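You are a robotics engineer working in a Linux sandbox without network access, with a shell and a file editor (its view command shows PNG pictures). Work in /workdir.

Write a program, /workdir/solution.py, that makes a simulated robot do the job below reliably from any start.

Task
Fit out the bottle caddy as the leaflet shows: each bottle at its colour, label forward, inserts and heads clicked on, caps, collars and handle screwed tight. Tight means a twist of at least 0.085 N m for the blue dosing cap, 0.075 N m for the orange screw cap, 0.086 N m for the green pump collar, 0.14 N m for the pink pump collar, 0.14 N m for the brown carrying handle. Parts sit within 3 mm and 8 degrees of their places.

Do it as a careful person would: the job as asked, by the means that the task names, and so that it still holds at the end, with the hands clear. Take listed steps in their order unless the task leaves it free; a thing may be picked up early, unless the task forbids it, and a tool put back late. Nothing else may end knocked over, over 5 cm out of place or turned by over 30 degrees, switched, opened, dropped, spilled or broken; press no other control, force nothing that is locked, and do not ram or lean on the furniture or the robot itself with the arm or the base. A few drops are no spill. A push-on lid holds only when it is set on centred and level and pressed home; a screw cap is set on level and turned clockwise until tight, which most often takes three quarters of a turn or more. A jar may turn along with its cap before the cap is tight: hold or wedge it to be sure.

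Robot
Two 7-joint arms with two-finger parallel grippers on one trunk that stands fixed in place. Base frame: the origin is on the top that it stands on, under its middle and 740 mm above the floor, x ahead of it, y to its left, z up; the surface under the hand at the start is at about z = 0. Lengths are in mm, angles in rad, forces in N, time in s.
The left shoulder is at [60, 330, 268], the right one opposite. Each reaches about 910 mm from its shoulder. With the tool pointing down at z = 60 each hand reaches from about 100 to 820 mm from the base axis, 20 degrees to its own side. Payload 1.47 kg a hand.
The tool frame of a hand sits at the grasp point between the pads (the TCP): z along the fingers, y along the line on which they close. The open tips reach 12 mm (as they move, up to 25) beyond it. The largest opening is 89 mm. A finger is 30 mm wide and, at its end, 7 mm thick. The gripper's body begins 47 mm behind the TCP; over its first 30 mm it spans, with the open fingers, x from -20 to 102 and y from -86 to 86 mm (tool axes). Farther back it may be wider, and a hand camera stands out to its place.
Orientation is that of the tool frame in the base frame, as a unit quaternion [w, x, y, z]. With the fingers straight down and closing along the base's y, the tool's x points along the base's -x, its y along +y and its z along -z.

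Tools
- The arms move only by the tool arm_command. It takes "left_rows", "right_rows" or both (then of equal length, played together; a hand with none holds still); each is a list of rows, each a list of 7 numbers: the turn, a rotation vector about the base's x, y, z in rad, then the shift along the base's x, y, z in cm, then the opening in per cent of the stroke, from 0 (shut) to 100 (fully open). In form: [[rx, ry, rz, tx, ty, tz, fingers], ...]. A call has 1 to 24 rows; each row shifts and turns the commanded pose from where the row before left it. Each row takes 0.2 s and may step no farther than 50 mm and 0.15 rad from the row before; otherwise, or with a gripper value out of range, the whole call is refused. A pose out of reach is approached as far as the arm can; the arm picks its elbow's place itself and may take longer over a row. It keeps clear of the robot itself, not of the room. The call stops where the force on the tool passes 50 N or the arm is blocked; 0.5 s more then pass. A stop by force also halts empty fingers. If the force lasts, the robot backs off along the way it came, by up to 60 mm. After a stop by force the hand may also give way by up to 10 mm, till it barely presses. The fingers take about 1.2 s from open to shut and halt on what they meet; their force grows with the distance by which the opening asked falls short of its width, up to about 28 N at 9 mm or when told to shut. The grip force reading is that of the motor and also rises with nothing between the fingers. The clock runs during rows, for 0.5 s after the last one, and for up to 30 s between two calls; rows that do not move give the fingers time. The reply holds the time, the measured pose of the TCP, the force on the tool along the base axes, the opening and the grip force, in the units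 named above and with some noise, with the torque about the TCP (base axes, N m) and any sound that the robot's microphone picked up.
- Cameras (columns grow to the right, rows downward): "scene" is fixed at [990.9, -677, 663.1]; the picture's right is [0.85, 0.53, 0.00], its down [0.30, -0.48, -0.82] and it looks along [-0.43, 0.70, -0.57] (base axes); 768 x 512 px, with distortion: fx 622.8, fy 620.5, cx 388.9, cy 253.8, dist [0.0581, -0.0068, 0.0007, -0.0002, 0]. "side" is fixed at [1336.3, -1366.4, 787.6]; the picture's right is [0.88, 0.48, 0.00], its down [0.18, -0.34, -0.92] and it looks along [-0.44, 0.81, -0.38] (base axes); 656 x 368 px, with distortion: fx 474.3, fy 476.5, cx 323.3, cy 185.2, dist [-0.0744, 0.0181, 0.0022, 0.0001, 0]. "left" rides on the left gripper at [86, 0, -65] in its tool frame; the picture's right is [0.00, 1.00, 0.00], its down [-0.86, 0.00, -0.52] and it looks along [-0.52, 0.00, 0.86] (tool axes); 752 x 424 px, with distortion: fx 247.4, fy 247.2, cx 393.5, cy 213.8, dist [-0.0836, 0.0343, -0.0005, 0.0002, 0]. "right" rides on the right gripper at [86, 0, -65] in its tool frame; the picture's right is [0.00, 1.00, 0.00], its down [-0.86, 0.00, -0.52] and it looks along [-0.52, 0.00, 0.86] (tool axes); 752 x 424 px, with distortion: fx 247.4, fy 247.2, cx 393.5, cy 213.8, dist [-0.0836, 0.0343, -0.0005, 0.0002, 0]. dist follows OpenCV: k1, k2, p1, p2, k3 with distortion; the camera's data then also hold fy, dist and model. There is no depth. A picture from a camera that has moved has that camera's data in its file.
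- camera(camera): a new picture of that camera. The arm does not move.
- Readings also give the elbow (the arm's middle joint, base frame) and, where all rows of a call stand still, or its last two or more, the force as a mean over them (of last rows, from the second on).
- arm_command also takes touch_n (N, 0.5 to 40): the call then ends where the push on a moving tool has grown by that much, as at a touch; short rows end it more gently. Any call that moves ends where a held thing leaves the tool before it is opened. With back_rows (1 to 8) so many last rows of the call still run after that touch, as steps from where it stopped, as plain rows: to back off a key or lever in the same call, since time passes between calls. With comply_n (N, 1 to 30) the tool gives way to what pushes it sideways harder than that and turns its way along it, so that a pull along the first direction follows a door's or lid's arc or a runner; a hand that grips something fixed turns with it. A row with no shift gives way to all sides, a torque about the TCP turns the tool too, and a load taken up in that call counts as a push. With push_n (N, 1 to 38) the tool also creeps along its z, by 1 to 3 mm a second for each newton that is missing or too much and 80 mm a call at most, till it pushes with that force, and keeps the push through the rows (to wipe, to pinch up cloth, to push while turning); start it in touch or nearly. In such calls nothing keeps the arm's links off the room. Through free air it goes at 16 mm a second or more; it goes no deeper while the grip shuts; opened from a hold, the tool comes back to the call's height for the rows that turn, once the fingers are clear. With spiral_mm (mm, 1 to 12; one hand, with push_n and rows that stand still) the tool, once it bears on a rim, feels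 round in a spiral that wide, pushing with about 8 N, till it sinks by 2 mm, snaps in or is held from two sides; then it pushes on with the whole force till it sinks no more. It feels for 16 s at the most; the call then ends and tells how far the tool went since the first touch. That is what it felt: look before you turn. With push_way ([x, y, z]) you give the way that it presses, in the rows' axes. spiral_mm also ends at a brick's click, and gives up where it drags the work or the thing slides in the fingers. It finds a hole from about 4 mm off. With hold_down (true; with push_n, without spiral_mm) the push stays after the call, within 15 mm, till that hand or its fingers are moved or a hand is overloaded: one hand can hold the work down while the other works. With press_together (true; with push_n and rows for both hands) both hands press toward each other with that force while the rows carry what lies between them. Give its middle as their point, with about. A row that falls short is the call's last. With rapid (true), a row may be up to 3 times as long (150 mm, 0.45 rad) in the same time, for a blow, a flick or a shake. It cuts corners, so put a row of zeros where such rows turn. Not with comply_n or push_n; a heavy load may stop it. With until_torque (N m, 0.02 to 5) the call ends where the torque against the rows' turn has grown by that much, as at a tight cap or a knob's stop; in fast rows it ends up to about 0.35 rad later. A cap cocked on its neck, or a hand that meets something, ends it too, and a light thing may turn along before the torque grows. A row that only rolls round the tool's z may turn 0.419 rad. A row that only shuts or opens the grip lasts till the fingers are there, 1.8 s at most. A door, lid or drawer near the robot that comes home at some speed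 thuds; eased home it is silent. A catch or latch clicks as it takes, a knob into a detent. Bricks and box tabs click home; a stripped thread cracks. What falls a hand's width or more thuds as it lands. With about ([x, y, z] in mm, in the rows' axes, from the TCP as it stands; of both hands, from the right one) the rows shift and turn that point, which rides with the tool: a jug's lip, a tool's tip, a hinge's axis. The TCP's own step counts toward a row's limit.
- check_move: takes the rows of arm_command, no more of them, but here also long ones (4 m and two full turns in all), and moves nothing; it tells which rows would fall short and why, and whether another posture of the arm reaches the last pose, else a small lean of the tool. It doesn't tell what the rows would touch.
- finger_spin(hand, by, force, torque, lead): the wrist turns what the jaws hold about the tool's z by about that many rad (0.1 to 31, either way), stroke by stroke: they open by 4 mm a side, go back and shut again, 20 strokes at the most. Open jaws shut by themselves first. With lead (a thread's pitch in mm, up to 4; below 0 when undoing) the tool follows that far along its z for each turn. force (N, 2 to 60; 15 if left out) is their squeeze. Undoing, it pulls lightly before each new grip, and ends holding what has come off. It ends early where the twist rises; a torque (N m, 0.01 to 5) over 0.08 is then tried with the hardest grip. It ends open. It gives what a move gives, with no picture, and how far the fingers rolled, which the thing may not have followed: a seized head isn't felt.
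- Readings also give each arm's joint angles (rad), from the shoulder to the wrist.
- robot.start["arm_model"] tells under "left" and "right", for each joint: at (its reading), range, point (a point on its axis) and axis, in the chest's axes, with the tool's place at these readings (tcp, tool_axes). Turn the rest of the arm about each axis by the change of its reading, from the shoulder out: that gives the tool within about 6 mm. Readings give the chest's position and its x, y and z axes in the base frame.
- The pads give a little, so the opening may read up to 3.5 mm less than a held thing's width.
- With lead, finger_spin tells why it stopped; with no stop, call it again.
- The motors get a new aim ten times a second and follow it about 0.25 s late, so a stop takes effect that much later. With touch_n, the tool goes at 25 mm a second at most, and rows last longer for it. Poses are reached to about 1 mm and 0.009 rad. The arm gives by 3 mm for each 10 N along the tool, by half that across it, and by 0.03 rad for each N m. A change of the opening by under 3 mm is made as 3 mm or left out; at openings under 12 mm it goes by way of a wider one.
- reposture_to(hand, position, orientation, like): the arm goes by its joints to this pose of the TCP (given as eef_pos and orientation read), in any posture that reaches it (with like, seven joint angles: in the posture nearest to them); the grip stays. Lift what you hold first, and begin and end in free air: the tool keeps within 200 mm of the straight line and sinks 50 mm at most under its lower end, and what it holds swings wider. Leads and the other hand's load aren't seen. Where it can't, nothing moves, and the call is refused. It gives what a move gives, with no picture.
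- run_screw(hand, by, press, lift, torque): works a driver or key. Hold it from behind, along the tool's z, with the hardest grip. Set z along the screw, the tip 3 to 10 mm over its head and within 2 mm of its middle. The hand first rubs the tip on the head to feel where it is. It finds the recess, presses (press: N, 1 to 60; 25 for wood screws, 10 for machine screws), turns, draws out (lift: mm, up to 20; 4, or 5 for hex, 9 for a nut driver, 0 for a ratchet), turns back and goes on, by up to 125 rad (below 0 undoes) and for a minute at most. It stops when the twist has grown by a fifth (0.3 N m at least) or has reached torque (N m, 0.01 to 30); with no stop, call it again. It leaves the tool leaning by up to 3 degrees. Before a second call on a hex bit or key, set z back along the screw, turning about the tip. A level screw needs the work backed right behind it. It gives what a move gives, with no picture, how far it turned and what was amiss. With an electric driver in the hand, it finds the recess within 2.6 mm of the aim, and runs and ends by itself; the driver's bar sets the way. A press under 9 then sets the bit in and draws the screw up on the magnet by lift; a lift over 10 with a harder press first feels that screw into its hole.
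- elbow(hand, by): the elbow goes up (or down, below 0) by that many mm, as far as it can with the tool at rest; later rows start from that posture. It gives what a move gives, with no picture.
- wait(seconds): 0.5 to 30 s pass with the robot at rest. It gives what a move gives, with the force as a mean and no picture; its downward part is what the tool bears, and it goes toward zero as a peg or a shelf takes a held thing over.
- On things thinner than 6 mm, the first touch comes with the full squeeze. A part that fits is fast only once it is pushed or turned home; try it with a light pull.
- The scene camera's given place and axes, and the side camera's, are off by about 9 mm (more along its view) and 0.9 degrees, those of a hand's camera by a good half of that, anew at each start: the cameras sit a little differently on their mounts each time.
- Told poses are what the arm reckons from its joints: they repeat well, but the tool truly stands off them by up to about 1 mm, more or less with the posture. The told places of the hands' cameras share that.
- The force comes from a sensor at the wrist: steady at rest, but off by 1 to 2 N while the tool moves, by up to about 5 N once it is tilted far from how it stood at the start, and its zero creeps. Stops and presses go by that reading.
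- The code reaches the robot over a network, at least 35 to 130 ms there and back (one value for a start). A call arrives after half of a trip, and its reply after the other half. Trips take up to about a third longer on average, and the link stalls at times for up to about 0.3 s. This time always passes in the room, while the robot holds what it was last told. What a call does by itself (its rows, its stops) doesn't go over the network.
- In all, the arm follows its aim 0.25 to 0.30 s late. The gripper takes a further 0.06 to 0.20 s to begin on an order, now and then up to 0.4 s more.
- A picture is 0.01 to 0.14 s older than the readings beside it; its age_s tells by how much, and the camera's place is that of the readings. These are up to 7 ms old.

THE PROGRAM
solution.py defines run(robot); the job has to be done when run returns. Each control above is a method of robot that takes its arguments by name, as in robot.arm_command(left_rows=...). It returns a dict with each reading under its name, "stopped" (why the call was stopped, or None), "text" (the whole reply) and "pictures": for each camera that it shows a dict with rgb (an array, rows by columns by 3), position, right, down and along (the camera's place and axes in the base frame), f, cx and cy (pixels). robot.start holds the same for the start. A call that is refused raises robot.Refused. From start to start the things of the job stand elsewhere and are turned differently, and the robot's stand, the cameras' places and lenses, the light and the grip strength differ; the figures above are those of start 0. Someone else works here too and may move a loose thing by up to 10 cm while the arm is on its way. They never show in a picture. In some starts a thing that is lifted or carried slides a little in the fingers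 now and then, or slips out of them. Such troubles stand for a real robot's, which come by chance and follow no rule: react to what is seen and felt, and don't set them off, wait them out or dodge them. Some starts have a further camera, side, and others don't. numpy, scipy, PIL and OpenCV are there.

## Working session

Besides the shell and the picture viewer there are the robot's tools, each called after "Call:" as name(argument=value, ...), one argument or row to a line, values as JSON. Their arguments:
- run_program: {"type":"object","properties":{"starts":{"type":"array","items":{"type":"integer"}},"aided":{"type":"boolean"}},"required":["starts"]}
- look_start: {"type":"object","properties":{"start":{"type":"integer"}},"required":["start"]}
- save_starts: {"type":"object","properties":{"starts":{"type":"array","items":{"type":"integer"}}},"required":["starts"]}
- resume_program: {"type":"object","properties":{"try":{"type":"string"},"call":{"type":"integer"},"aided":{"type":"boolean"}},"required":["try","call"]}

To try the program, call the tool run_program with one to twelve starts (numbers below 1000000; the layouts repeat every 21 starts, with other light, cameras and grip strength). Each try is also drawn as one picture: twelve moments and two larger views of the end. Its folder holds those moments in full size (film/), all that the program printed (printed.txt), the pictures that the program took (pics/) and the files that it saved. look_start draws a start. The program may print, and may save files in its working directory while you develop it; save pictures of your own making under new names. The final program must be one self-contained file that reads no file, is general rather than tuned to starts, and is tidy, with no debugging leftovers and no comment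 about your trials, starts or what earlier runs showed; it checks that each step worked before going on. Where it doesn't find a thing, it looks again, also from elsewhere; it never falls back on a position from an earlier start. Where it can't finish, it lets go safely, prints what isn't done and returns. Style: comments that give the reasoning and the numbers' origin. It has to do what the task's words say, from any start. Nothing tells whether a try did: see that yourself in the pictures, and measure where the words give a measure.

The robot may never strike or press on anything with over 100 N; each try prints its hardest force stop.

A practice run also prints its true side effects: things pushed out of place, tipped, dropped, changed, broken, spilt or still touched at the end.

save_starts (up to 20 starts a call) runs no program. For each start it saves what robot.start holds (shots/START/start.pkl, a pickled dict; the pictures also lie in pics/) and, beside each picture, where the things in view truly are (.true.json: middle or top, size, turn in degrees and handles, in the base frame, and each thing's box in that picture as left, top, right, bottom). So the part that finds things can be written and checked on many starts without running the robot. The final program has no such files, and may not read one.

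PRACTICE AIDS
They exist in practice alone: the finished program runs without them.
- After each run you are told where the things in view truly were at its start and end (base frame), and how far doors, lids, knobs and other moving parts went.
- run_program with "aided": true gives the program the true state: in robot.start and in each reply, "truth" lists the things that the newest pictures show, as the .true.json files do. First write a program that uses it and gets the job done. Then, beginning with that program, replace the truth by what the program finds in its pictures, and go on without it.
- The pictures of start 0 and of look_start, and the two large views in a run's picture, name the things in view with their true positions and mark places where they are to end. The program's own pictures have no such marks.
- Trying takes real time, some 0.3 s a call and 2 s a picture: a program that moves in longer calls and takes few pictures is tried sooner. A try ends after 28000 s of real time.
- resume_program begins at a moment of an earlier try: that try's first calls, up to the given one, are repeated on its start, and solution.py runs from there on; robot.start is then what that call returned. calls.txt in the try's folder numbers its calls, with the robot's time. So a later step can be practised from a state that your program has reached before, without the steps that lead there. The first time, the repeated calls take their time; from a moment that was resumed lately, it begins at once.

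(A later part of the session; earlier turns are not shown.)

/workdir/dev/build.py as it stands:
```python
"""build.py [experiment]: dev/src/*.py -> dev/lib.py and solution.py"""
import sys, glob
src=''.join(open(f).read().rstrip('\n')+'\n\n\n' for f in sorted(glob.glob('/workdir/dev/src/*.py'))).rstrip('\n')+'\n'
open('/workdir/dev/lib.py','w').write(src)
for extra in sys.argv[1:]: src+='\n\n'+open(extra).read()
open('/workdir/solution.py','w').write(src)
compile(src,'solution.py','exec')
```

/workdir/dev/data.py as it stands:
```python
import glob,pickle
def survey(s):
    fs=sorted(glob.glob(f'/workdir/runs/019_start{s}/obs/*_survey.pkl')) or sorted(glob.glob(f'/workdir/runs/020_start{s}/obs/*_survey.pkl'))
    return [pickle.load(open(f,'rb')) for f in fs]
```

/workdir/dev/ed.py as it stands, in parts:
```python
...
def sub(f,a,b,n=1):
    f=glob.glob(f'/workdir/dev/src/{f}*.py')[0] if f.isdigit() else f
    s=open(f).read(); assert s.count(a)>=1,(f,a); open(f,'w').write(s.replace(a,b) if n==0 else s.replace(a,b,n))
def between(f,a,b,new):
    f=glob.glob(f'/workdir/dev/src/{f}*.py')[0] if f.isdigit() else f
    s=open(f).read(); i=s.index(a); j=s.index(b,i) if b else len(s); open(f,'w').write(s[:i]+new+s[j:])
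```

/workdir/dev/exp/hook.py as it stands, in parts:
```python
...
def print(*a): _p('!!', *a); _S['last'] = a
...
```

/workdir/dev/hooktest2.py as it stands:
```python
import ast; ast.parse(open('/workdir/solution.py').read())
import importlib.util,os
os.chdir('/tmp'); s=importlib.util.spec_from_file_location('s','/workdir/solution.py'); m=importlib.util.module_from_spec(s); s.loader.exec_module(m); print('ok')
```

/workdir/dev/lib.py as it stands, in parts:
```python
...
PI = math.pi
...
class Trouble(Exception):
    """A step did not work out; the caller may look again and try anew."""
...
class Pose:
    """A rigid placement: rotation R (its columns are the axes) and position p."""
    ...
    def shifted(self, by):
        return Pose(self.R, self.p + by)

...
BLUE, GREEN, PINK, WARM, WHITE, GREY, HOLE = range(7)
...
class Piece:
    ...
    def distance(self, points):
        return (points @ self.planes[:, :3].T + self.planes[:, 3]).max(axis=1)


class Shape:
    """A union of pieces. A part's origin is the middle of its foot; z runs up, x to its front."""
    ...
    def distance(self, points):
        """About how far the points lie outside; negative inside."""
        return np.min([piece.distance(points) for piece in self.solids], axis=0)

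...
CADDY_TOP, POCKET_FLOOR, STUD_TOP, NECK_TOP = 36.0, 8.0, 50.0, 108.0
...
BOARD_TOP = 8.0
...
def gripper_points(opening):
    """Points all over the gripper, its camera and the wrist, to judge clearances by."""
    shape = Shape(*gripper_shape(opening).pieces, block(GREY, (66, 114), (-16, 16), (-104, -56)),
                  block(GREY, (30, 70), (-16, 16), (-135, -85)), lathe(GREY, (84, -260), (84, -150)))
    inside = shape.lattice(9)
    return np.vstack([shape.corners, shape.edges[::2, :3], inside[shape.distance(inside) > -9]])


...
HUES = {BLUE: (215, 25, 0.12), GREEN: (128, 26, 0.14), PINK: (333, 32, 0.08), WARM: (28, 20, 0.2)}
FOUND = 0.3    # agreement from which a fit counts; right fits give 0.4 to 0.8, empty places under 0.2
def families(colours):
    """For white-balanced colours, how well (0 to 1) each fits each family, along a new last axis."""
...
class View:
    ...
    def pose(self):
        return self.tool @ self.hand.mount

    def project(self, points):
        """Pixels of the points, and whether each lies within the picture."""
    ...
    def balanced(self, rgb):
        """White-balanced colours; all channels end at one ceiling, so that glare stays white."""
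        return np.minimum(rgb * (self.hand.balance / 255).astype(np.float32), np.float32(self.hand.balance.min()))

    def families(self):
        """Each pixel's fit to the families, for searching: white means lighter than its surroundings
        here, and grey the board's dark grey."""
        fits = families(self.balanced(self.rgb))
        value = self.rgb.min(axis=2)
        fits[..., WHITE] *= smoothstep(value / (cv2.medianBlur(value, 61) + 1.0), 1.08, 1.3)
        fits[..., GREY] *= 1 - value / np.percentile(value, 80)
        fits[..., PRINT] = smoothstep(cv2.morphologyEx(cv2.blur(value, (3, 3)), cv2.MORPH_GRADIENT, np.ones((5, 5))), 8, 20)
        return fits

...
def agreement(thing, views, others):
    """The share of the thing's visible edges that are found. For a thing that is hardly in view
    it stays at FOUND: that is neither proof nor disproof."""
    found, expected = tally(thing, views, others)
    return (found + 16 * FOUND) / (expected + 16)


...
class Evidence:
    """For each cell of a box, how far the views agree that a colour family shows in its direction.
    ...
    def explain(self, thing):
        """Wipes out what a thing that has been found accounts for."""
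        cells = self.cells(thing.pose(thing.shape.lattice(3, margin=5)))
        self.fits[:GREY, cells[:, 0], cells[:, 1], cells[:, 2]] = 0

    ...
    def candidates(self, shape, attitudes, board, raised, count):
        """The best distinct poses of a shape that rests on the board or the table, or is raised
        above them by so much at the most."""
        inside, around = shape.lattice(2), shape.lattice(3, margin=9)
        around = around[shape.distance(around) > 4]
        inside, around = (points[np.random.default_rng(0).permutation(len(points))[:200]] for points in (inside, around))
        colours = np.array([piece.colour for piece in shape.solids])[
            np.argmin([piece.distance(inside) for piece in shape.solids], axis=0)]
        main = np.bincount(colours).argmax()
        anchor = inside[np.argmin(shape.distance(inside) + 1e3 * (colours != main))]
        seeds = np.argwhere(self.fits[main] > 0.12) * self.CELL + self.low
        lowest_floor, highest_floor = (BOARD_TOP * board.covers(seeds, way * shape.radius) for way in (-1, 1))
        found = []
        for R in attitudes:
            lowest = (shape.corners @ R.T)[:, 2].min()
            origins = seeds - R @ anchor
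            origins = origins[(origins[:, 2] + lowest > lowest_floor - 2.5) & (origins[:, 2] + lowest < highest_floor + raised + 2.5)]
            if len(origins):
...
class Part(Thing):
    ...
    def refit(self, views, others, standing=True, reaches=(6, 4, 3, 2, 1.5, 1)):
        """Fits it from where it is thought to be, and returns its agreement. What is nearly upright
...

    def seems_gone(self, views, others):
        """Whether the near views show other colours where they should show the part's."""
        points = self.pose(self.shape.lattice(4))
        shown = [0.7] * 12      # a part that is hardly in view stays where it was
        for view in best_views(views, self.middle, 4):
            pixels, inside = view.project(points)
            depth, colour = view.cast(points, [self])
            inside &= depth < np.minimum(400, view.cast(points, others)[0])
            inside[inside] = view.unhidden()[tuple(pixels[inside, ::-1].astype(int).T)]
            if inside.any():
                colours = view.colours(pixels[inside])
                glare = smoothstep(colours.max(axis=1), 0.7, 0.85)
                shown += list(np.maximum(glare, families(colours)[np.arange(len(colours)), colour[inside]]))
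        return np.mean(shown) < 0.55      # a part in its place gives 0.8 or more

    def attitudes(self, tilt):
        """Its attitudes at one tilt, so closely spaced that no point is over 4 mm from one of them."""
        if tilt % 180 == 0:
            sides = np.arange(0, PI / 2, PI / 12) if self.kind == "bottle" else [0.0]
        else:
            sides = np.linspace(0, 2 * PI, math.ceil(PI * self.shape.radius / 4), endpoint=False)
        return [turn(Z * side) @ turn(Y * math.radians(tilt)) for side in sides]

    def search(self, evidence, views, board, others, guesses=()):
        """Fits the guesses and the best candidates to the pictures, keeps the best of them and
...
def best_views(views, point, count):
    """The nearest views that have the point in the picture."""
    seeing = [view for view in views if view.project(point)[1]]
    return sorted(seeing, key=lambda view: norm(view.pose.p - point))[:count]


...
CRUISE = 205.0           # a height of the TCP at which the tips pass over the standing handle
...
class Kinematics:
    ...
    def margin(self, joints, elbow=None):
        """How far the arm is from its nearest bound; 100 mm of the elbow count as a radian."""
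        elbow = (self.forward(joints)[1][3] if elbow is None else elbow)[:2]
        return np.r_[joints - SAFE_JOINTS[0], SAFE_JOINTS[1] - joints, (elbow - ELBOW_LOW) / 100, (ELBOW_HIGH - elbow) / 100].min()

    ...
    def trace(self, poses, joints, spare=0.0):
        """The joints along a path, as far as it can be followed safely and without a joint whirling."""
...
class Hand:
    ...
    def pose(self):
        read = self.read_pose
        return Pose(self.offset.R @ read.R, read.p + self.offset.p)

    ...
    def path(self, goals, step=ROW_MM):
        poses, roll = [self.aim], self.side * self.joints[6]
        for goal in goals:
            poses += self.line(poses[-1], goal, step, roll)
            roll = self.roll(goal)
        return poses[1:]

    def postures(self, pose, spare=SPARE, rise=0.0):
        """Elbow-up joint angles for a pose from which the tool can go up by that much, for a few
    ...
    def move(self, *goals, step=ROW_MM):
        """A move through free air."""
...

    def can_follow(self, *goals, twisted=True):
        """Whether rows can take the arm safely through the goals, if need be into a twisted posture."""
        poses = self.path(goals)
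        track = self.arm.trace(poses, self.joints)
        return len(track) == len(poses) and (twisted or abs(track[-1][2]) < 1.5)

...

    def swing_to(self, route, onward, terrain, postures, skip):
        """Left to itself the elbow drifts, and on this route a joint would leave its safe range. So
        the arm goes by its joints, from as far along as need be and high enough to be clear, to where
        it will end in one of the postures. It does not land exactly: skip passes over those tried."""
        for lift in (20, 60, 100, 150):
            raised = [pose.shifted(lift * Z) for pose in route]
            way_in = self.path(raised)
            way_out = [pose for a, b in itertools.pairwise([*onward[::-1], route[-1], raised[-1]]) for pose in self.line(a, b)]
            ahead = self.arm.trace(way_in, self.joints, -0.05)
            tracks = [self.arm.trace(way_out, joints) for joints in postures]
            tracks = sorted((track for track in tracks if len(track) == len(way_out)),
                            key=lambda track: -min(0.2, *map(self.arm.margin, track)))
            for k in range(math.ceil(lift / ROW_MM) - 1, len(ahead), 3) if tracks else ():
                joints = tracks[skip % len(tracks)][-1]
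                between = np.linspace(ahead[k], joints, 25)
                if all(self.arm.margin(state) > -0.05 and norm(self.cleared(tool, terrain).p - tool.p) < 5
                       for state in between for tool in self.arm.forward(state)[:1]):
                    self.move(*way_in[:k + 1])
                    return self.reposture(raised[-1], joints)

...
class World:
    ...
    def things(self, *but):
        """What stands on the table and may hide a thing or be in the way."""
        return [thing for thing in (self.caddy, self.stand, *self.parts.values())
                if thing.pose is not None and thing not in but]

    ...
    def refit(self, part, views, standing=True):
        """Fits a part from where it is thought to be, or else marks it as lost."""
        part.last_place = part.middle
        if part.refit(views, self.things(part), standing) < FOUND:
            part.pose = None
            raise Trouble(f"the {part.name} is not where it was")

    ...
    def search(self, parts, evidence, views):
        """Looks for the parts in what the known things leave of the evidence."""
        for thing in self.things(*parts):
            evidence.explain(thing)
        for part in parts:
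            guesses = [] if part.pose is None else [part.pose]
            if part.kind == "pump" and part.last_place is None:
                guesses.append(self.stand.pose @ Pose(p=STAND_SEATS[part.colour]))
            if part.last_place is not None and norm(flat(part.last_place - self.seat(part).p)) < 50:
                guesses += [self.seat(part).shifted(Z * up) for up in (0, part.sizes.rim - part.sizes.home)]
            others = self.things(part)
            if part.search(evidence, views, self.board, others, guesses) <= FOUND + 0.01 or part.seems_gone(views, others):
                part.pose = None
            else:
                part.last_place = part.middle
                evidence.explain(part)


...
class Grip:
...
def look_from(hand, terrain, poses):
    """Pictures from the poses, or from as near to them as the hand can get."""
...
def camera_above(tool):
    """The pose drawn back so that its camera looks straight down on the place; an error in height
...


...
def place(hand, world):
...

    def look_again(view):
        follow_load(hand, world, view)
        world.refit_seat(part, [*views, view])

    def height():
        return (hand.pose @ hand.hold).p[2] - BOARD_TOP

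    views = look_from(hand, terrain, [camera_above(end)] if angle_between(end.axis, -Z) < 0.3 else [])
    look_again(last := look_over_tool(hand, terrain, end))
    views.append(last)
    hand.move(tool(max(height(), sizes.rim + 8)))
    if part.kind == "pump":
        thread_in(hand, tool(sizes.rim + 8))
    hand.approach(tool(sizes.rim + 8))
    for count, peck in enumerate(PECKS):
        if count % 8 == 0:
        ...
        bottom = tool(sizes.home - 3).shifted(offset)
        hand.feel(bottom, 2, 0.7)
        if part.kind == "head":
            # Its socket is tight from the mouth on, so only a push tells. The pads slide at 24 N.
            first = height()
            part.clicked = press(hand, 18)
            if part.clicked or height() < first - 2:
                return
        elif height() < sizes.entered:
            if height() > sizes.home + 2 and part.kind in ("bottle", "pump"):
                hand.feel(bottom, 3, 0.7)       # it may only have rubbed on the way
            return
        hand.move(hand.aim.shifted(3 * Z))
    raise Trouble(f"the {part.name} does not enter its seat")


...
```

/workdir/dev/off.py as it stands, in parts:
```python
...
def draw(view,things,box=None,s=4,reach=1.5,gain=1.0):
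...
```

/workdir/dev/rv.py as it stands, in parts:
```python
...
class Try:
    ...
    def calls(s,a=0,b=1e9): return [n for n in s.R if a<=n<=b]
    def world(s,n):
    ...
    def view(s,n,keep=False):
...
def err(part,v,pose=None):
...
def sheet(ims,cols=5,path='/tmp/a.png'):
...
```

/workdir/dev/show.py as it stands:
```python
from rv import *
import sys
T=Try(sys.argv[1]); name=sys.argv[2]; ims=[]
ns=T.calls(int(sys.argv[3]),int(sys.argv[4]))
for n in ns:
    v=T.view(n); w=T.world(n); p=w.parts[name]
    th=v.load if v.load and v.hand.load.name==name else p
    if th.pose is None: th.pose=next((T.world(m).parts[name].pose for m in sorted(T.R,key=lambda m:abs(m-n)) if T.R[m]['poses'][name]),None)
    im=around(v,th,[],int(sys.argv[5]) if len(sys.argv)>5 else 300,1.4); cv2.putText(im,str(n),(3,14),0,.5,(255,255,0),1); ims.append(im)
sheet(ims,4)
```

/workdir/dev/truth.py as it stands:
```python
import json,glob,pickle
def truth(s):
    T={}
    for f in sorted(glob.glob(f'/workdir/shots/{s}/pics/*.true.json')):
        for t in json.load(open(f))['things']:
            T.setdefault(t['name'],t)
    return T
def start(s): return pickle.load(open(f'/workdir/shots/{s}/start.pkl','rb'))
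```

```bash
cd /workdir/dev; cat ed.py; cat off.py; grep -n 'blue bottle' ../runs/033_start20/log.txt | cut -c1-170 | head -40
```

```text
import glob
def sub(f,a,b,n=1):
    f=glob.glob(f'/workdir/dev/src/{f}*.py')[0] if f.isdigit() else f
    s=open(f).read(); assert s.count(a)>=1,(f,a); open(f,'w').write(s.replace(a,b) if n==0 else s.replace(a,b,n))
def between(f,a,b,new):
    f=glob.glob(f'/workdir/dev/src/{f}*.py')[0] if f.isdigit() else f
    s=open(f).read(); i=s.index(a); j=s.index(b,i) if b else len(s); open(f,'w').write(s[:i]+new+s[j:])
"""offline helpers: views from saved pictures"""
import sys; sys.path.insert(0,'/workdir/dev')
import subprocess
from lib import *
import lib, pickle, glob, time
from data import survey
from truth import truth
from mont import mont
np.set_printoptions(precision=2,suppress=True,linewidth=200)
class FakeHand:
    def __init__(s,name): s.name=name; s.mount=NOMINAL_MOUNT; s.balance=np.ones(3); s.opening=88.7; s.load=s.hold=None; s.side=1 if name=='left' else -1
def mkview(p,hands):
    h=hands[p['cam']]; h.opening=float(p['st'][h.name+'_opening'])
    axes=np.column_stack([p['right'],p['down'],p['along']])
    tool=Pose(turn(rotvec(axes)),p['position'])@NOMINAL_MOUNT.inverse()
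    return View(p,h,tool)
def load_views(s):
    hands={n:FakeHand(n) for n in('left','right')}
    return hands,[mkview(p,hands) for p in survey(s)]
def draw(view,things,box=None,s=4,reach=1.5,gain=1.0):
    im=np.clip(view.rgb*view.hand.balance*gain,0,255).astype(np.uint8)[...,::-1]
    if box is None: box=(0,0,752,424)
    l,t,r,b=box; pad=400
    im=cv2.copyMakeBorder(im,pad,pad,pad,pad,cv2.BORDER_CONSTANT)[t+pad:b+pad,l+pad:r+pad]
    im=cv2.resize(im,None,fx=s,fy=s,interpolation=cv2.INTER_CUBIC)
    for th in things:
        e=Edges(view,th,[o for o in things if o is not th],reach)
        if not len(e.points): continue
        d=e.local[:,3:6]@th.pose.R.T*e.local[:,12:13]*0.3
        A=(view.project(e.points-d)[0]-[l,t]+.5)*s; B=(view.project(e.points+d)[0]-[l,t]+.5)*s
        for a,b_,c,o in zip(A,B,e.clarity,e.offset):
            col=(0,255,255) if c>0.4 and abs(o)<1 else (0,0,255)
            cv2.line(im,tuple((a*16).astype(int)),tuple((b_*16).astype(int)),col,1,cv2.LINE_AA,4)
    return im
def around(view,thing,others=(),size=240,margin=1.25):
    px,ok=view.project(thing.pose(thing.shape.corners)); c=(px.min(0)+px.max(0))/2; r=int(max(np.ptp(px,axis=0))*margin/2)+3
    r=min(r,300); c=np.clip(c,[-90,-90],[840,510]).astype(int)
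    return cv2.resize(draw(view,[thing,*others],(c[0]-r,c[1]-r,c[0]+r,c[1]+r),max(1,round(size/2/r))),(size,size))
def calibrated(s):
    hands,views=load_views(s); m,b,c=pickle.load(open(f'/tmp/cal{s}.pkl','rb'))
    for n,h in hands.items(): h.mount,h.balance=m[n]
    return hands,views,Thing('board',BOARD,b),Thing('caddy',CADDY,c)
NAMES={'blue bottle':'blue bottle','green bottle':'green bottle','orange bottle':'orange bottle','pink bottle':'pink bottle','brown handle':'brown carrying handle','blue cap':'blue dosing cap','orange cap':'orange screw cap','pink collar':'pink pump collar','green collar':'green pump collar','pink pump':'thick foam pump','green pump':'thin spray pump','pink head':'pink foam head','green head':'green spray head','blue insert':'pale blue pour spout','orange insert':'pale orange dropper plug'}
def boxmid(p): return p.pose((p.shape.low+p.shape.high)/2)
def save_world(path,w,hands):
    pickle.dump(({t.name:t.pose for t in (w.board,w.caddy,w.stand,w.leaflet,*w.parts.values())},None,{n:(h.mount,h.balance) for n,h in hands.items()}),open(path,'wb'))
def world_of(s):
    hands,views=load_views(s); P,cl,m=pickle.load(open(f'/workdir/dev/cache/w{s}.pkl','rb')); w=World()
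    for t in (w.board,w.caddy,w.stand,w.leaflet,*w.parts.values()): t.pose=P[t.name]
    for n,h in hands.items(): h.mount,h.balance=m[n]
    return w,hands,views
65:<  63 90s search blue bottle board 0.54 [308.9 -278.0 21.3] t90.2 y-43.1 err[-1.3 0.4 -0.9] t90/90 y148/137 age0
313:## 248 383s blue bottle cpu 76
314:>  248 383s examine blue bottle
330:<  263 405s search blue bottle board 0.61 [309.5 -277.8 21.0] t90.0 y-43.0 err[-0.5 0.5 -0.9] t90/90 y136/137 age0
331:>  263 405s free_up blue bottle
332:>  263 405s shift blue bottle
333:<  263 405s best_plan blue bottle None
334:>  263 405s shift blue bottle
335:<  263 405s best_plan blue bottle right lean 30>30 width 45 open 60 cpu 84
336:>  263 405s pick blue bottle
346:<  272 425s refit blue bottle 0.66 nv2 [308.3 -278.8 21.4] t90.8 y-43.4 err[-2.0 -0.3 -1.3] t91/90 y168/137 age0
352:<  277 431s refit blue bottle 0.64 nv3 [308.1 -279.0 21.5] t90.9 y-43.5 err[-2.2 -0.5 -1.3] t91/90 y177/137 age0
369:>  290 448s examine blue bottle
383:<  303 466s search blue bottle board 0.39 [454.4 -275.5 28.7] t89.2 y-119.4 err[-0.3 0.9 -0.7] t89/90 y-99/-119 age0
384:>  303 466s free_up blue bottle
385:>  303 466s shift blue bottle
386:<  303 466s best_plan blue bottle right lean 49>40 width 44 open 60 cpu 90
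387:>  303 466s pick blue bottle
399:<  314 485s refit blue bottle 0.27 nv2 [454.3 -275.1 27.1] t88.5 y-119.3 err[-0.4 1.3 -1.6] t89/90 y-88/-119 age0
400:!! 314 485s blue bottle: the blue bottle is not where it was
401:>  314 485s recover blue bottle
418:<  328 504s search blue bottle board 0.25 [454.0 -275.8 29.4] t89.3 y85.8 err[-0.6 0.9 -0.1] t89/90 y-120/-119 age0
474:<  381 591s search blue bottle board 0.28 [453.7 -275.9 27.9] t88.8 y116.3 err[-0.7 1.0 -1.2] t89/90 y-120/-119 age0
475:!! 381 591s blue bottle: the blue bottle was not found
476:>  381 591s recover blue bottle
496:<  398 637s search blue bottle board 0.25 [453.9 -275.1 28.1] t88.5 y-119.5 err[-0.8 1.3 -0.6] t89/90 y-95/-119 age0
554:<  453 725s search blue bottle board 0.28 [453.8 -275.8 27.5] t88.8 y132.0 err[-0.7 1.1 -1.6] t89/90 y-120/-119 age0
555:!! 453 725s blue bottle: the blue bottle was not found
556:!! 453 725s GIVEUP the blue bottle could not be fitted
1086:<  896 1436s search blue bottle board 0.22 [453.9 -275.5 29.2] t89.2 y90.3 err[-0.8 0.9 -0.3] t89/90 y-119/-119 age0
1143:<  950 1523s search blue bottle board 0.26 [453.9 -275.9 28.1] t89.0 y120.2 err[-0.6 0.9 -1.2] t89/90 y-120/-119 age0
1406:<  1189 1939s search blue bottle board 0.25 [453.8 -275.5 28.2] t88.7 y165.0 err[-0.8 1.0 -0.7] t89/90 y-119/-119 age0
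1463:<  1243 2022s search blue bottle board 0.28 [453.7 -275.9 27.9] t88.9 y103.8 err[-0.8 0.9 -1.3] t89/90 y-120/-119 age0
2153:!! 1829 3040s Not done: blue bottle, blue cap, pink collar, pink pump, pink head, blue insert.
```

```bash
cd /workdir/dev; python build.py exp/hook.py >/dev/null; python show.py 033_start20 "blue bottle" 290 316 400; ls -la /tmp/a.png
```

```text
-rw-r--r-- 1 agent agent 1313232 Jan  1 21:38 /tmp/a.png
```

View /tmp/a.png

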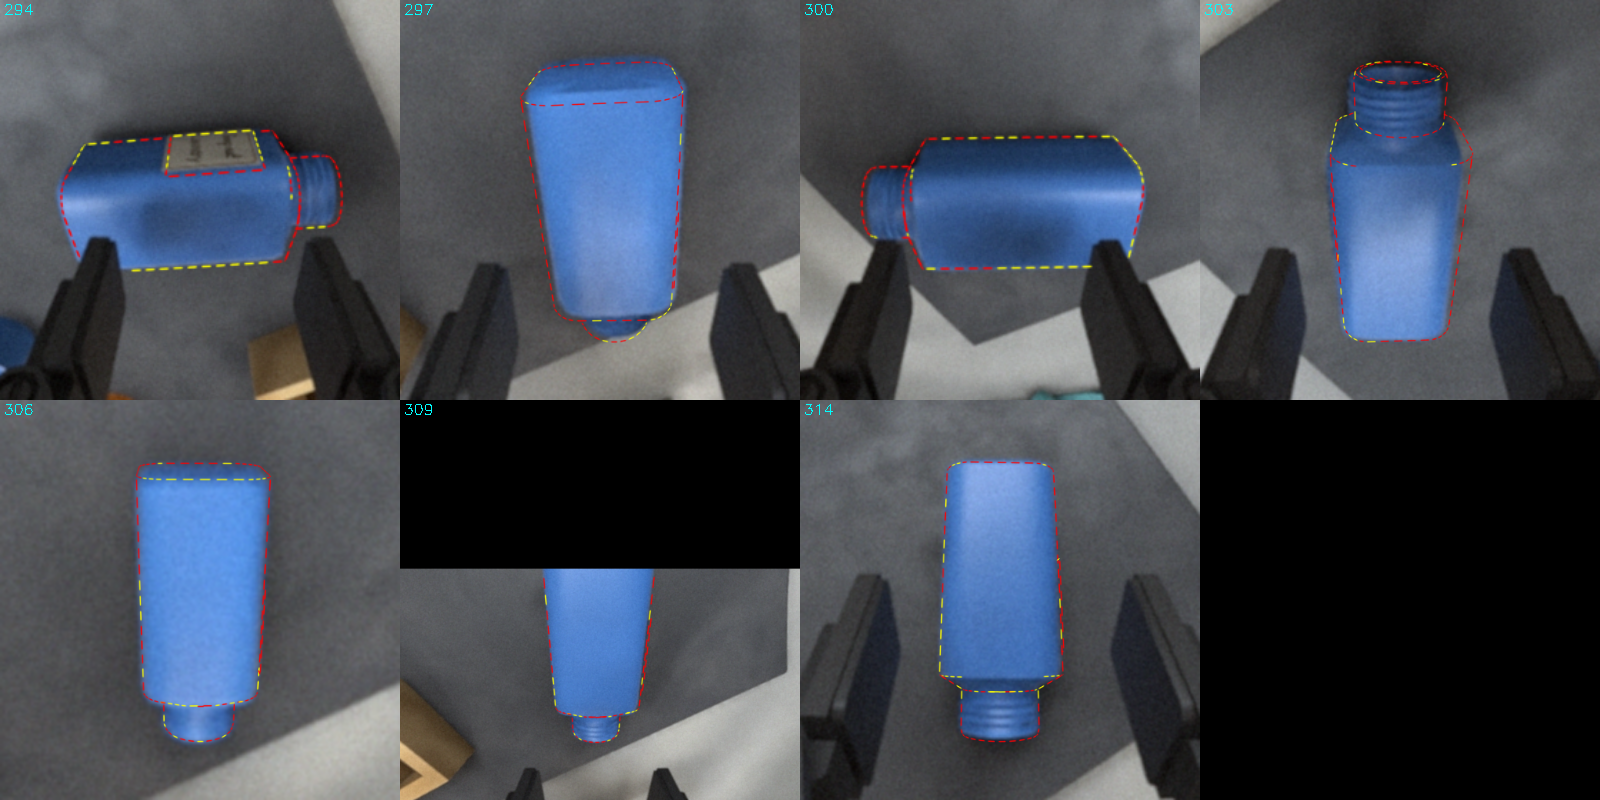

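```bash
cd /workdir/dev; cat a_.py; grep -n 'orange bottle' ../runs/033_start34/log.txt | cut -c1-170 | head -20; cat full.py
```

```text
from rv import *
T=Try('033_start20'); w=T.world(305); p=w.parts['blue bottle']; vs=[T.view(n) for n in T.calls(291,314)[:6]]
print(p.pose.R.round(2),p.pose.p)
for v in vs:
    e=Edges(v,p,[],2.5); big=e.weight>0.5*e.weight.max()
    px=v.project(e.points+e.across*4)[0]; c=np.median(v.colours(px[big]),axis=0)
    print(v.n,'clar %.2f'%np.average(e.clarity,weights=e.weight),'off',np.percentile(e.offset[e.clarity>.3],[10,50,90]),'out',c,cv2.cvtColor(np.float32(c).reshape(1,1,3),cv2.COLOR_RGB2HSV)[0,0])
P=p.pose
for a in range(-45,46,15):
    p.pose=P.spun(np.radians(a)); s=fit(p,vs[:4],[],[3,3,3,.2,.2,.2],(4,3,2,1.5,1)); print(a,round(s,2),np.degrees(np.arcsin(p.pose.R[2,:])).round(0),err(p,vs[0]))
T=Try('033_start34'); n=sorted(T.R)[17]; w=T.world(n)
for hn,h in T.hands.items(): d=T.R[n]['hands'][hn]; h.mount=Pose(*d['mount']); h.balance=d['balance']
views=[T.view(k,True) for k in sorted(T.R)[:16]]; p=w.parts['orange bottle']
E=Evidence(views,[400,-540,2],[740,-250,170])
for th in w.things(p): E.explain(th)
body=Shape(*p.shape.pieces[:-1])
for t in (0,90):
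    for sc,P in E.candidates(body,p.attitudes(t),w.board,0,5): print(t,round(sc,2),P(body.middle),P.axis)
cv2.imwrite('/tmp/a.png',cv2.resize(np.hstack([(E.fits[WARM,:,:,k]*255).astype(np.uint8) for k in (1,4,7,10,13)]),None,fx=3,fy=3,interpolation=0))
66:<  62 88s search orange bottle board 0.25 [560.9 -429.6 22.0] t90.6 y-61.6 err[-19.8 32.4 -0.7] t91/90 y-149/-149 age0
309:## 244 359s orange bottle cpu 75
310:!! 244 359s orange bottle: the orange bottle was not found
311:>  244 359s recover orange bottle
328:<  258 377s search orange bottle board 0.02 [233.5 151.4 17.0] t86.4 y-166.3 err[-331.8 619.3 -1.8] t86/90 y5/-149 age0
386:<  313 452s search orange bottle board 0.27 [561.2 -430.2 22.1] t91.3 y-69.0 err[-19.6 31.7 -1.1] t91/90 y-149/-149 age0
387:!! 313 452s orange bottle: the orange bottle was not found
388:>  313 452s recover orange bottle
403:<  325 480s search orange bottle board 0.11 [411.8 26.7 10.9] t11.5 y85.4 err[-139.5 455.1 38.0] t11/90 y175/-149 age0
460:<  379 558s search orange bottle board 0.16 [539.1 -394.0 2.4] t4.3 y-59.5 err[-17.3 28.3 30.4] t4/90 y30/-149 age0
461:!! 379 558s orange bottle: the orange bottle was not found
462:!! 379 558s GIVEUP the orange bottle could not be fitted
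1520:!! 1214 1793s Not done: orange bottle, orange cap, orange insert.
from rv import *
import sys
ims=[]
for a in sys.argv[2:]:
    run,n=a.split(':'); T=Try(run); n=min(T.R,key=lambda m:abs(m-int(n))); v=T.view(n); im=draw(v,[],None,1,gain=float(sys.argv[1]))[:,76:676].copy(); cv2.putText(im,str(n),(3,14),0,.5,(255,255,0),1); ims.append(im)
sheet(ims,2)
```

```bash
cd /workdir/dev; cat > a_.py <<'E'
from rv import *
T=Try('033_start34'); n=sorted(T.R)[17]; w=T.world(n)
for hn,h in T.hands.items(): d=T.R[n]['hands'][hn]; h.mount=Pose(*d['mount']); h.balance=d['balance']
views=[T.view(k,True) for k in sorted(T.R)[:16]]; p=w.parts['orange bottle']
t=[v.truth['orange bottle'] for v in views if 'orange bottle' in v.truth][0]; print(t)
c=np.array(t['centre'],float); p.pose=Pose(p=c-[0,0,50])
ims=[]
for v in best_views(views,c,8):
    px=v.project(c)[0].astype(int); im=draw(v,[],(px[0]-70,px[1]-70,px[0]+70,px[1]+70),2); ims.append(im)
E=Evidence(views,[400,-540,2],[740,-250,170])
sl=[cv2.cvtColor(cv2.resize((E.fits[WARM,:,:,k]*255).astype(np.uint8),(280,280),interpolation=0),cv2.COLOR_GRAY2BGR) for k in (1,4,7,10)]
sheet(ims+sl,4)
E
python a_.py
```

```text
{'name': 'orange bottle', 'centre': [555.0, -419.0, 22.0], 'size': [44.0, 44.0, 100.0], 'yaw': -149.0, 'tilt': 90, 'foot_top_z': [0.0, 44.0], 'n': 9}
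```

View /tmp/a.png

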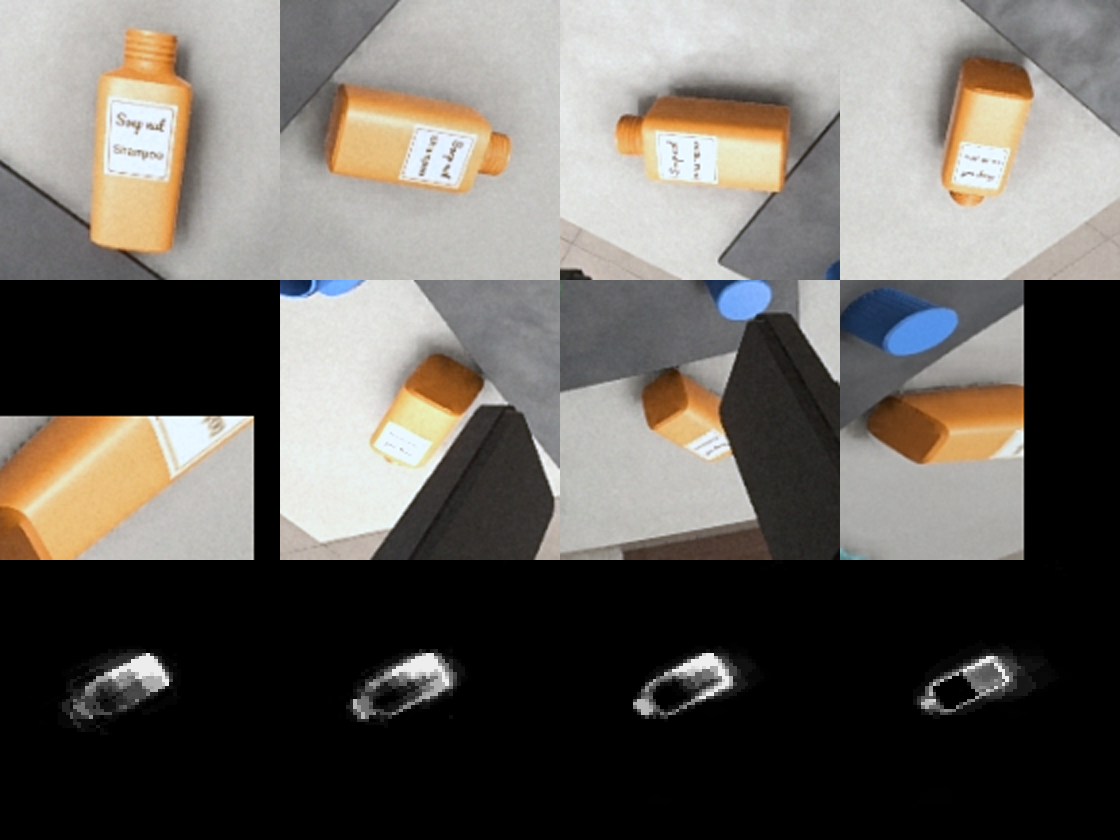

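```bash
cd /workdir/dev; cat > e1.py <<'E'
from ed import *
# holes count as the enclosing colour; anchor low
sub('20','''        """Each pixel's fit to the families, for searching: white means lighter than its surroundings
        here, and grey the board's dark grey."""
        fits = families(self.balanced(self.rgb))
''','''        """Each pixel's fit to the families, for searching: labels and glare (up to 90 pixels square) count
        as the colour around them, white means lighter than its surroundings, and grey the board's dark grey."""
        fits = families(self.balanced(self.rgb))
        for colour in HUES:
            gaps = ndimage.label(fits[..., colour] < 0.5)[0]
            fits[..., colour][(gaps > 0) & (np.bincount(gaps.ravel()) < 90 ** 2)[gaps]] = 1
''')
sub('22','''anchor = inside[np.argmin(shape.distance(inside) + 1e3 * (colours != main))]''',
 '''anchor = inside[np.argmin(shape.distance(inside) + 0.2 * inside[:, 2] + 1e3 * (colours != main))]     # deep, and below a label''')
# colour share
sub('26','''    def seems_gone(self, views, others):
        """Whether the near views show other colours where they should show the part's."""
''','''    def colour_share(self, views, others):
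        """How much of it shows its own colour in the near views; a part in its place gives 0.8 or more."""
''')
sub('26','''        return np.mean(shown) < 0.55      # a part in its place gives 0.8 or more
''','''        return np.mean(shown)

    def seems_gone(self, views, others):
        return self.colour_share(views, others) < 0.55

    def is_vouched_for(self, score, views, others):
        """Whether a fit with that agreement counts. Shaded sides fade into the board, so half as many
        edges will do where the part's colour fills its outline. White is too common for that."""
        return score > FOUND or (score > FOUND / 2 and self.kind != "pump" and self.colour_share(views, others) > 0.88)
''')
sub('40','''        if part.refit(views, self.things(part), standing) < FOUND:
''','''        others = self.things(part)
        if not part.is_vouched_for(part.refit(views, others, standing) + 0.001, views, others):
''')
sub('40','''            if part.search(evidence, views, self.board, others, guesses) <= FOUND + 0.01 or part.seems_gone(views, others):
''','''            score = part.search(evidence, views, self.board, others, guesses) - 0.01
            if not part.is_vouched_for(score, views, others) or part.seems_gone(views, others):
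''')
E
python e1.py; python build.py exp/hook.py; cat > a_.py <<'E'
from rv import *
T=Try('033_start20'); w=T.world(305); p=w.parts['blue bottle']; vs=[T.view(n) for n in T.calls(291,314)]
P=p.pose
for name,V in (('exam',vs[:4]),('pick',vs[5:7])):
    for d in ([0,0,0],[8,0,0],[12,0,0],[0,10,0],[0,15,0],[0,25,0],[-12,-12,0]):
        p.pose=P.shifted(np.array(d,float)); s=p.refit(V,w.things(p)); print(name,d,'%.2f share %.2f'%(s,p.colour_share(V,w.things(p))),err(p,vs[0]))
T=Try('033_start34'); n=sorted(T.R)[17]; w=T.world(n)
for hn,h in T.hands.items(): d=T.R[n]['hands'][hn]; h.mount=Pose(*d['mount']); h.balance=d['balance']
views=[T.view(k,True) for k in sorted(T.R)[:16]]; p=w.parts['orange bottle']
t=time.time(); E=Evidence(views,[400,-540,2],[740,-250,170]); print(time.time()-t)
for th in w.things(p): E.explain(th)
body=Shape(*p.shape.pieces[:-1])
for t in (0,90):
    for sc,P in E.candidates(body,p.attitudes(t),w.board,0,3): print(t,round(sc,2),P(body.middle),P.axis)
w.search([p],E,views); print(p.pose.p, p.colour_share(views,w.things(p)), agreement(p,best_views(views,p.middle,8),[]))
E
python a_.py
```

```text
exam [0, 0, 0] 0.37 share 1.00 err[-0.56  0.89 -0.56] t89.8/90 y47.1/-119
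exam [8, 0, 0] 0.39 share 1.00 err[-0.05  0.7  -0.32] t89.6/90 y17.9/-119
exam [12, 0, 0] 0.10 share 0.94 err[ 7.62 -1.58  1.36] t88.0/90 y-17.4/-119
exam [0, 10, 0] 0.06 share 0.89 err[-1.95  9.53  1.72] t90.3/90 y60.6/-119
exam [0, 15, 0] 0.03 share 0.72 err[-0.99 18.    1.22] t93.9/90 y97.0/-119
exam [0, 25, 0] 0.04 share 0.68 err[-3.82 21.75 -0.78] t95.5/90 y134.2/-119
exam [-12, -12, 0] 0.07 share 0.81 err[-11.53  -9.06   0.29] t91.8/90 y92.9/-119
pick [0, 0, 0] 0.27 share 1.00 err[-0.78  1.19 -1.77] t88.9/90 y-60.7/-119
pick [8, 0, 0] 0.27 share 1.00 err[ 0.08  0.75 -1.74] t87.4/90 y-50.1/-119
pick [12, 0, 0] 0.03 share 0.89 err[ 7.93  4.23 -0.67] t95.5/90 y128.1/-119
pick [0, 10, 0] 0.02 share 0.83 err[-2.21 11.8  -0.47] t90.5/90 y73.5/-119
pick [0, 15, 0] 0.02 share 0.71 err[-2.87 17.19 -0.37] t90.0/90 y60.6/-119
pick [0, 25, 0] 0.01 share 0.50 err[-2.36 27.51 -0.47] t90.8/90 y80.3/-119
pick [-12, -12, 0] 0.01 share 0.71 err[-14.97 -10.08  -0.42] t90.9/90 y83.2/-119
1.6017699241638184
0 0.39 [ 539.1  -391.37   48.  ] [0. 0. 1.]
0 0.27 [ 558.83 -426.59   48.  ] [0. 0. 1.]
90 0.49 [ 541.87 -400.45   23.  ] [-0.5   0.87  0.  ]
90 0.49 [ 552.75 -416.21   23.  ] [ 0.44 -0.9   0.  ]
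90 0.38 [ 534.69 -378.02   31.  ] [-0.1   0.99  0.  ]
[ 528.83 -375.99   21.63] 0.9989889627783546 0.6654426955341503
```

```bash
cd /workdir/dev; cat > e1.py <<'E'
from ed import *
sub('26','return score > FOUND or (score > FOUND / 2 and self.kind != "pump" and self.colour_share(views, others) > 0.88)','return score >= FOUND or (score > FOUND / 2 and self.kind != "pump" and self.colour_share(views, others) > 0.9)')
sub('40','part.refit(views, others, standing) + 0.001,','part.refit(views, others, standing),')
sub('40','''guesses) - 0.01
''','''guesses) - 0.01     # out of view is not found
''')
# pump: fingers on the neck
sub('50','''    views = look_from(hand, terrain, [camera_above(end)]''','''    def fingers_on_neck():
        """A pitched grip on a pump is planned so that the pump has entered by then."""
        return part.kind == "pump" and hand.pose(gripper_points(round(hand.opening)))[:, 2].min() < BOARD_TOP + NECK_TOP + 1

    views = look_from(hand, terrain, [camera_above(end)]''')
sub('50','''        elif height() < sizes.entered:
''','''        elif fingers_on_neck():
            return
        elif height() < sizes.entered:
''')
# arm
between('30','    def can_follow(','    def swing_to(','''    def can_follow(self, *goals, spare=-PI, twist=PI):
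        """Whether rows can take the arm safely through the goals, and leave it with that much to
        spare and its upper arm twisted by no more than that."""
        poses = self.path(goals)
        track = self.arm.trace(poses, self.joints)
        return len(track) == len(poses) and self.arm.margin(track[-1]) > spare and abs(track[-1][2]) < twist

    def travel(self, goal, terrain, *onward):
        """Up, over and down to the goal, or to as near above it as is clear. If it can, the arm arrives
        untwisted, within its bounds, and so that it can go on as told and then 100 mm up again."""
        route = self.route(goal, terrain)
        if route[0].p[2] > self.aim.p[2] + 1:
            self.move(route[0], step=20)
        for attempt in range(7):
            last = [*route, *onward][-1]
            rise = np.clip(CRUISE - last.p[2], 0, 100 * (attempt < 3))
            if self.can_follow(*route[1:], *onward, last.shifted(rise * Z),
                               spare=0 if attempt < 5 else -PI, twist=PI if attempt else 1.5):
                return self.move(*route[1:])
            with contextlib.suppress(Refusal):
                self.swing_to(route, onward, terrain, list(self.postures(last, 0.03, rise)), attempt)
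            route = self.route(goal, terrain)
        raise Trouble(f"the {self.name} arm has no safe posture for a move")

''')
sub('30','''        for lift in (20, 60, 100, 150):
            raised =''','''        least = min(-0.05, self.arm.margin(self.joints) - 0.02)
        for lift in (20, 60, 100, 150):
            raised =''')
sub('30','self.arm.trace(way_in, self.joints, -0.05)','self.arm.trace(way_in, self.joints, least)')
sub('30','self.arm.margin(state) > -0.05 and','self.arm.margin(state) > least and')
E
python e1.py; python build.py; cat mockall.sh sv.sh; (bash sv.sh > /dev/null 2>&1; bash mockall.sh > /tmp/mock.txt 2>&1) & sleep 570; cat /tmp/s1.txt /tmp/s2.txt | cut -c1-200
```

```text
cd /workdir/dev; python build.py
timeout 570 python mock.py 0 1 2 3 4 5 6 7 8 9 > /tmp/m1.txt 2>&1 &
timeout 570 python mock.py 10 11 12 13 14 15 16 17 19 20 > /tmp/m2.txt 2>&1; wait
cat /tmp/m1.txt /tmp/m2.txt | sed 's/ w[0-9]* room/ r/g; s/ tool/ /g; s/brown handle/H/g; s/pink pump/P/g; s/blue bottle/B/g; s/blue insert/I/g; s/np.float64//g' | cut -c1-330
cd /workdir/dev; (python t_survey.py 0 1 2 3 4 5 6 7 8 9 > /tmp/s1.txt 2>&1 &  python t_survey.py 10 11 12 13 14 15 16 17 19 20 > /tmp/s2.txt 2>&1; wait); cat /tmp/s1.txt /tmp/s2.txt | cut -c1-250
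0 57s 273MB
1 51s 273MB bcap 0.49 [ 2.  1. -3.] t0 y0;
2 46s 332MB
3 50s 335MB bcap 0.48 [ 0. -1. -3.] t2 y0;
4 47s 353MB
5 48s 379MB
6 48s 379MB
7 47s 379MB
8 47s 379MB bcap 0.69 [-1.  1. -3.] t1 y0;
9 48s 379MB ghea 0.67 [ 0.  0. -2.] t7 y6;
10 57s 245MB ghea 0.60 [ 1. -0. -2.] t3 y9;
11 48s 247MB phea 0.39 [ 0.  1. -1.] t1 y1; ghea 0.59 [-0.  2. -2.] t1 y-9;
12 43s 254MB
13 52s 390MB
14 48s 390MB bcap 0.46 [ 1. -0. -3.] t1 y0;
15 45s 390MB phea 0.39 [ 0. -1.  0.] t3 y-0;
16 45s 390MB
17 47s 390MB
19 50s 390MB
20 50s 390MB pink pump NONE 0.16;
```

```bash
cd /workdir/dev; sleep 420; cat /tmp/mock.txt | cut -c1-220; cat > e1.py <<'E'
from ed import *
sub('22','''anchor = inside[np.argmin(shape.distance(inside) + 0.2 * inside[:, 2] + 1e3 * (colours != main))]     # deep, and below a label''','''anchor = inside[np.argmin(shape.distance(inside) + 1e3 * (colours != main))]''')
E
python e1.py
```

```text
0 t1562 cpu35 19 250 1189 j1 0.21 j7 2.75  B t90 r 35>55 r20; I t29 r 15>32 r20; P t84 l 27>57 r20; H t82 l 27>55 r20
1 t1530 cpu35 19 256 1203 j1 0.27 j7 2.74  P t84 l 0>0 r20; P t84 r 49>35 r20; H t90 l 0>0 r14; H t90 l 35>55 r20
2 t1484 cpu31 8 236 1108 j1 0.24 j7 2.86  P t83 l 0>0 r10; P t83 r 55>28 r20; H t85 r 49>36 r14
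3 t1620 cpu38 17 270 1254 j1 0.21 j7 2.75  B t90 l 15>15 r14; B t90 r 35>55 r20; I t39 r 15>42 r20; P t83 l 27>56 r10; H t91 l 0>0 r14; H t91 l 35>56 r20
4 t1446 cpu26 15 232 1107 j1 0.24 j7 2.75  B t91 r 35>56 r20; P t85 l 49>36 r11
5 t1468 cpu27 15 240 1127 j1 0.28 j7 2.74  P t83 l 55>28 r18; green collar t27 l 15>42 r20; H t88 l 55>33 r4
6 t1412 cpu24 13 226 1070 j1 0.22 j7 2.75  P t84 l 27>57 r20; H t83 l 42>41 r15
7 t1534 cpu27 24 250 1193 j1 0.21 j7 2.74  I t25 r 15>28 r20; P t83 l 27>56 r20; green head t92 l 35>33 r20; H t84 r 55>29 r20
8 t1460 cpu27 18 236 1124 j1 0.24 j7 2.80  P t84 l 27>57 r20; H t91 l 15>15 r20; H t91 l 35>56 r20
9 t1483 cpu34 15 246 1156 j1 0.16 j7 2.74  P t83 l 0>0 r20; P t83 r 27>56 r20; H t88 l 0>0 r20; H t88 l 35>53 r20
10 t1580 cpu35 23 260 1231 j1 0.22 j7 2.76  B t91 r 30>30 r20; B t91 r 55>36 r20; I t41 r 15>50 r20; P t84 l 35>49 r20; H t85 r 35>50 r12
11 t1421 cpu30 10 232 1090 j1 0.20 j7 2.75  P t84 l 0>0 r19; P t84 l 55>29 r18
12 t1498 cpu29 17 250 1171 j1 0.20 j7 2.75  I t69 l 0>39 r20; P t84 l 27>57 r20; pink head t90 l 15>39 r20; H t88 r 42>46 r14
13 t1680 cpu42 20 280 1309 j1 0.21 j7 2.75  orange bottle t90 r 0>0 r20; orange bottle t90 r 35>55 r20; I t25 r 15>28 r20; P t91 l 0>0 r20; P t91 r 55>36 r20; H t91 l 15>15 r20; H t91 l 35>56 r20
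14 t1649 cpu34 21 274 1282 j1 0.21 j7 2.77  I t30 r 15>33 r20; P t83 l 27>56 r20; green collar t24 l 15>33 r20; pink head t26 l 26>0 r20; H t88 r 0>0 r15; H t88 r 55>33 r20
15 t1624 cpu35 25 270 1279 j1 0.23 j7 2.73  B t90 r 55>35 r20; I t35 r 0>11 r10; P t83 l 15>15 r10; P t83 r 55>28 r20; H t84 l 27>57 r17
16 t1439 cpu26 15 236 1113 j1 0.26 j7 2.75  P t84 l 49>35 r6; H t88 l 0>0 r20; H t88 l 35>53 r20
17 t1616 cpu32 21 270 1267 j1 0.25 j7 2.75  B t91 r 55>36 r20; I t26 r 15>29 r20; P t83 l 27>56 r20; green head t90 l 0>0 r20; green head t90 l 27>39 r20; H t91 l 35>56 r14
19 t1549 cpu34 23 256 1208 j1 0.18 j7 2.81  B t91 r 15>15 r20; B t91 r 42>49 r20; P t84 l 27>57 r18; H t91 l 0>0 r14; H t91 l 35>56 r20
missing P
20 t1539 cpu37 21 256 1211 j1 0.21 j7 2.82  B t90 r 30>30 r20; B t90 r 55>35 r20; I t35 l 15>38 r20; H t91 l 0>0 r20; H t91 l 35>56 r20
```

```bash
cd /workdir/dev; python build.py exp/hook.py; python a_.py | tail -7; python t_survey.py 20 13; python hooktest2.py
```

```text
1.3124287128448486
0 0.41 [ 537.37 -392.37   48.  ] [0. 0. 1.]
0 0.27 [ 557.41 -424.     48.  ] [0. 0. 1.]
90 0.51 [ 543.87 -400.7    21.  ] [-0.5   0.87  0.  ]
90 0.5 [ 552.47 -415.05   21.  ] [ 0.44 -0.9   0.  ]
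90 0.41 [ 537.62 -389.86   21.  ] [-0.1   0.99  0.  ]
[ 528.83 -375.99   21.63] 0.998986857357247 0.6654050736520989
20 50s 278MB
13 53s 332MB
ok
```

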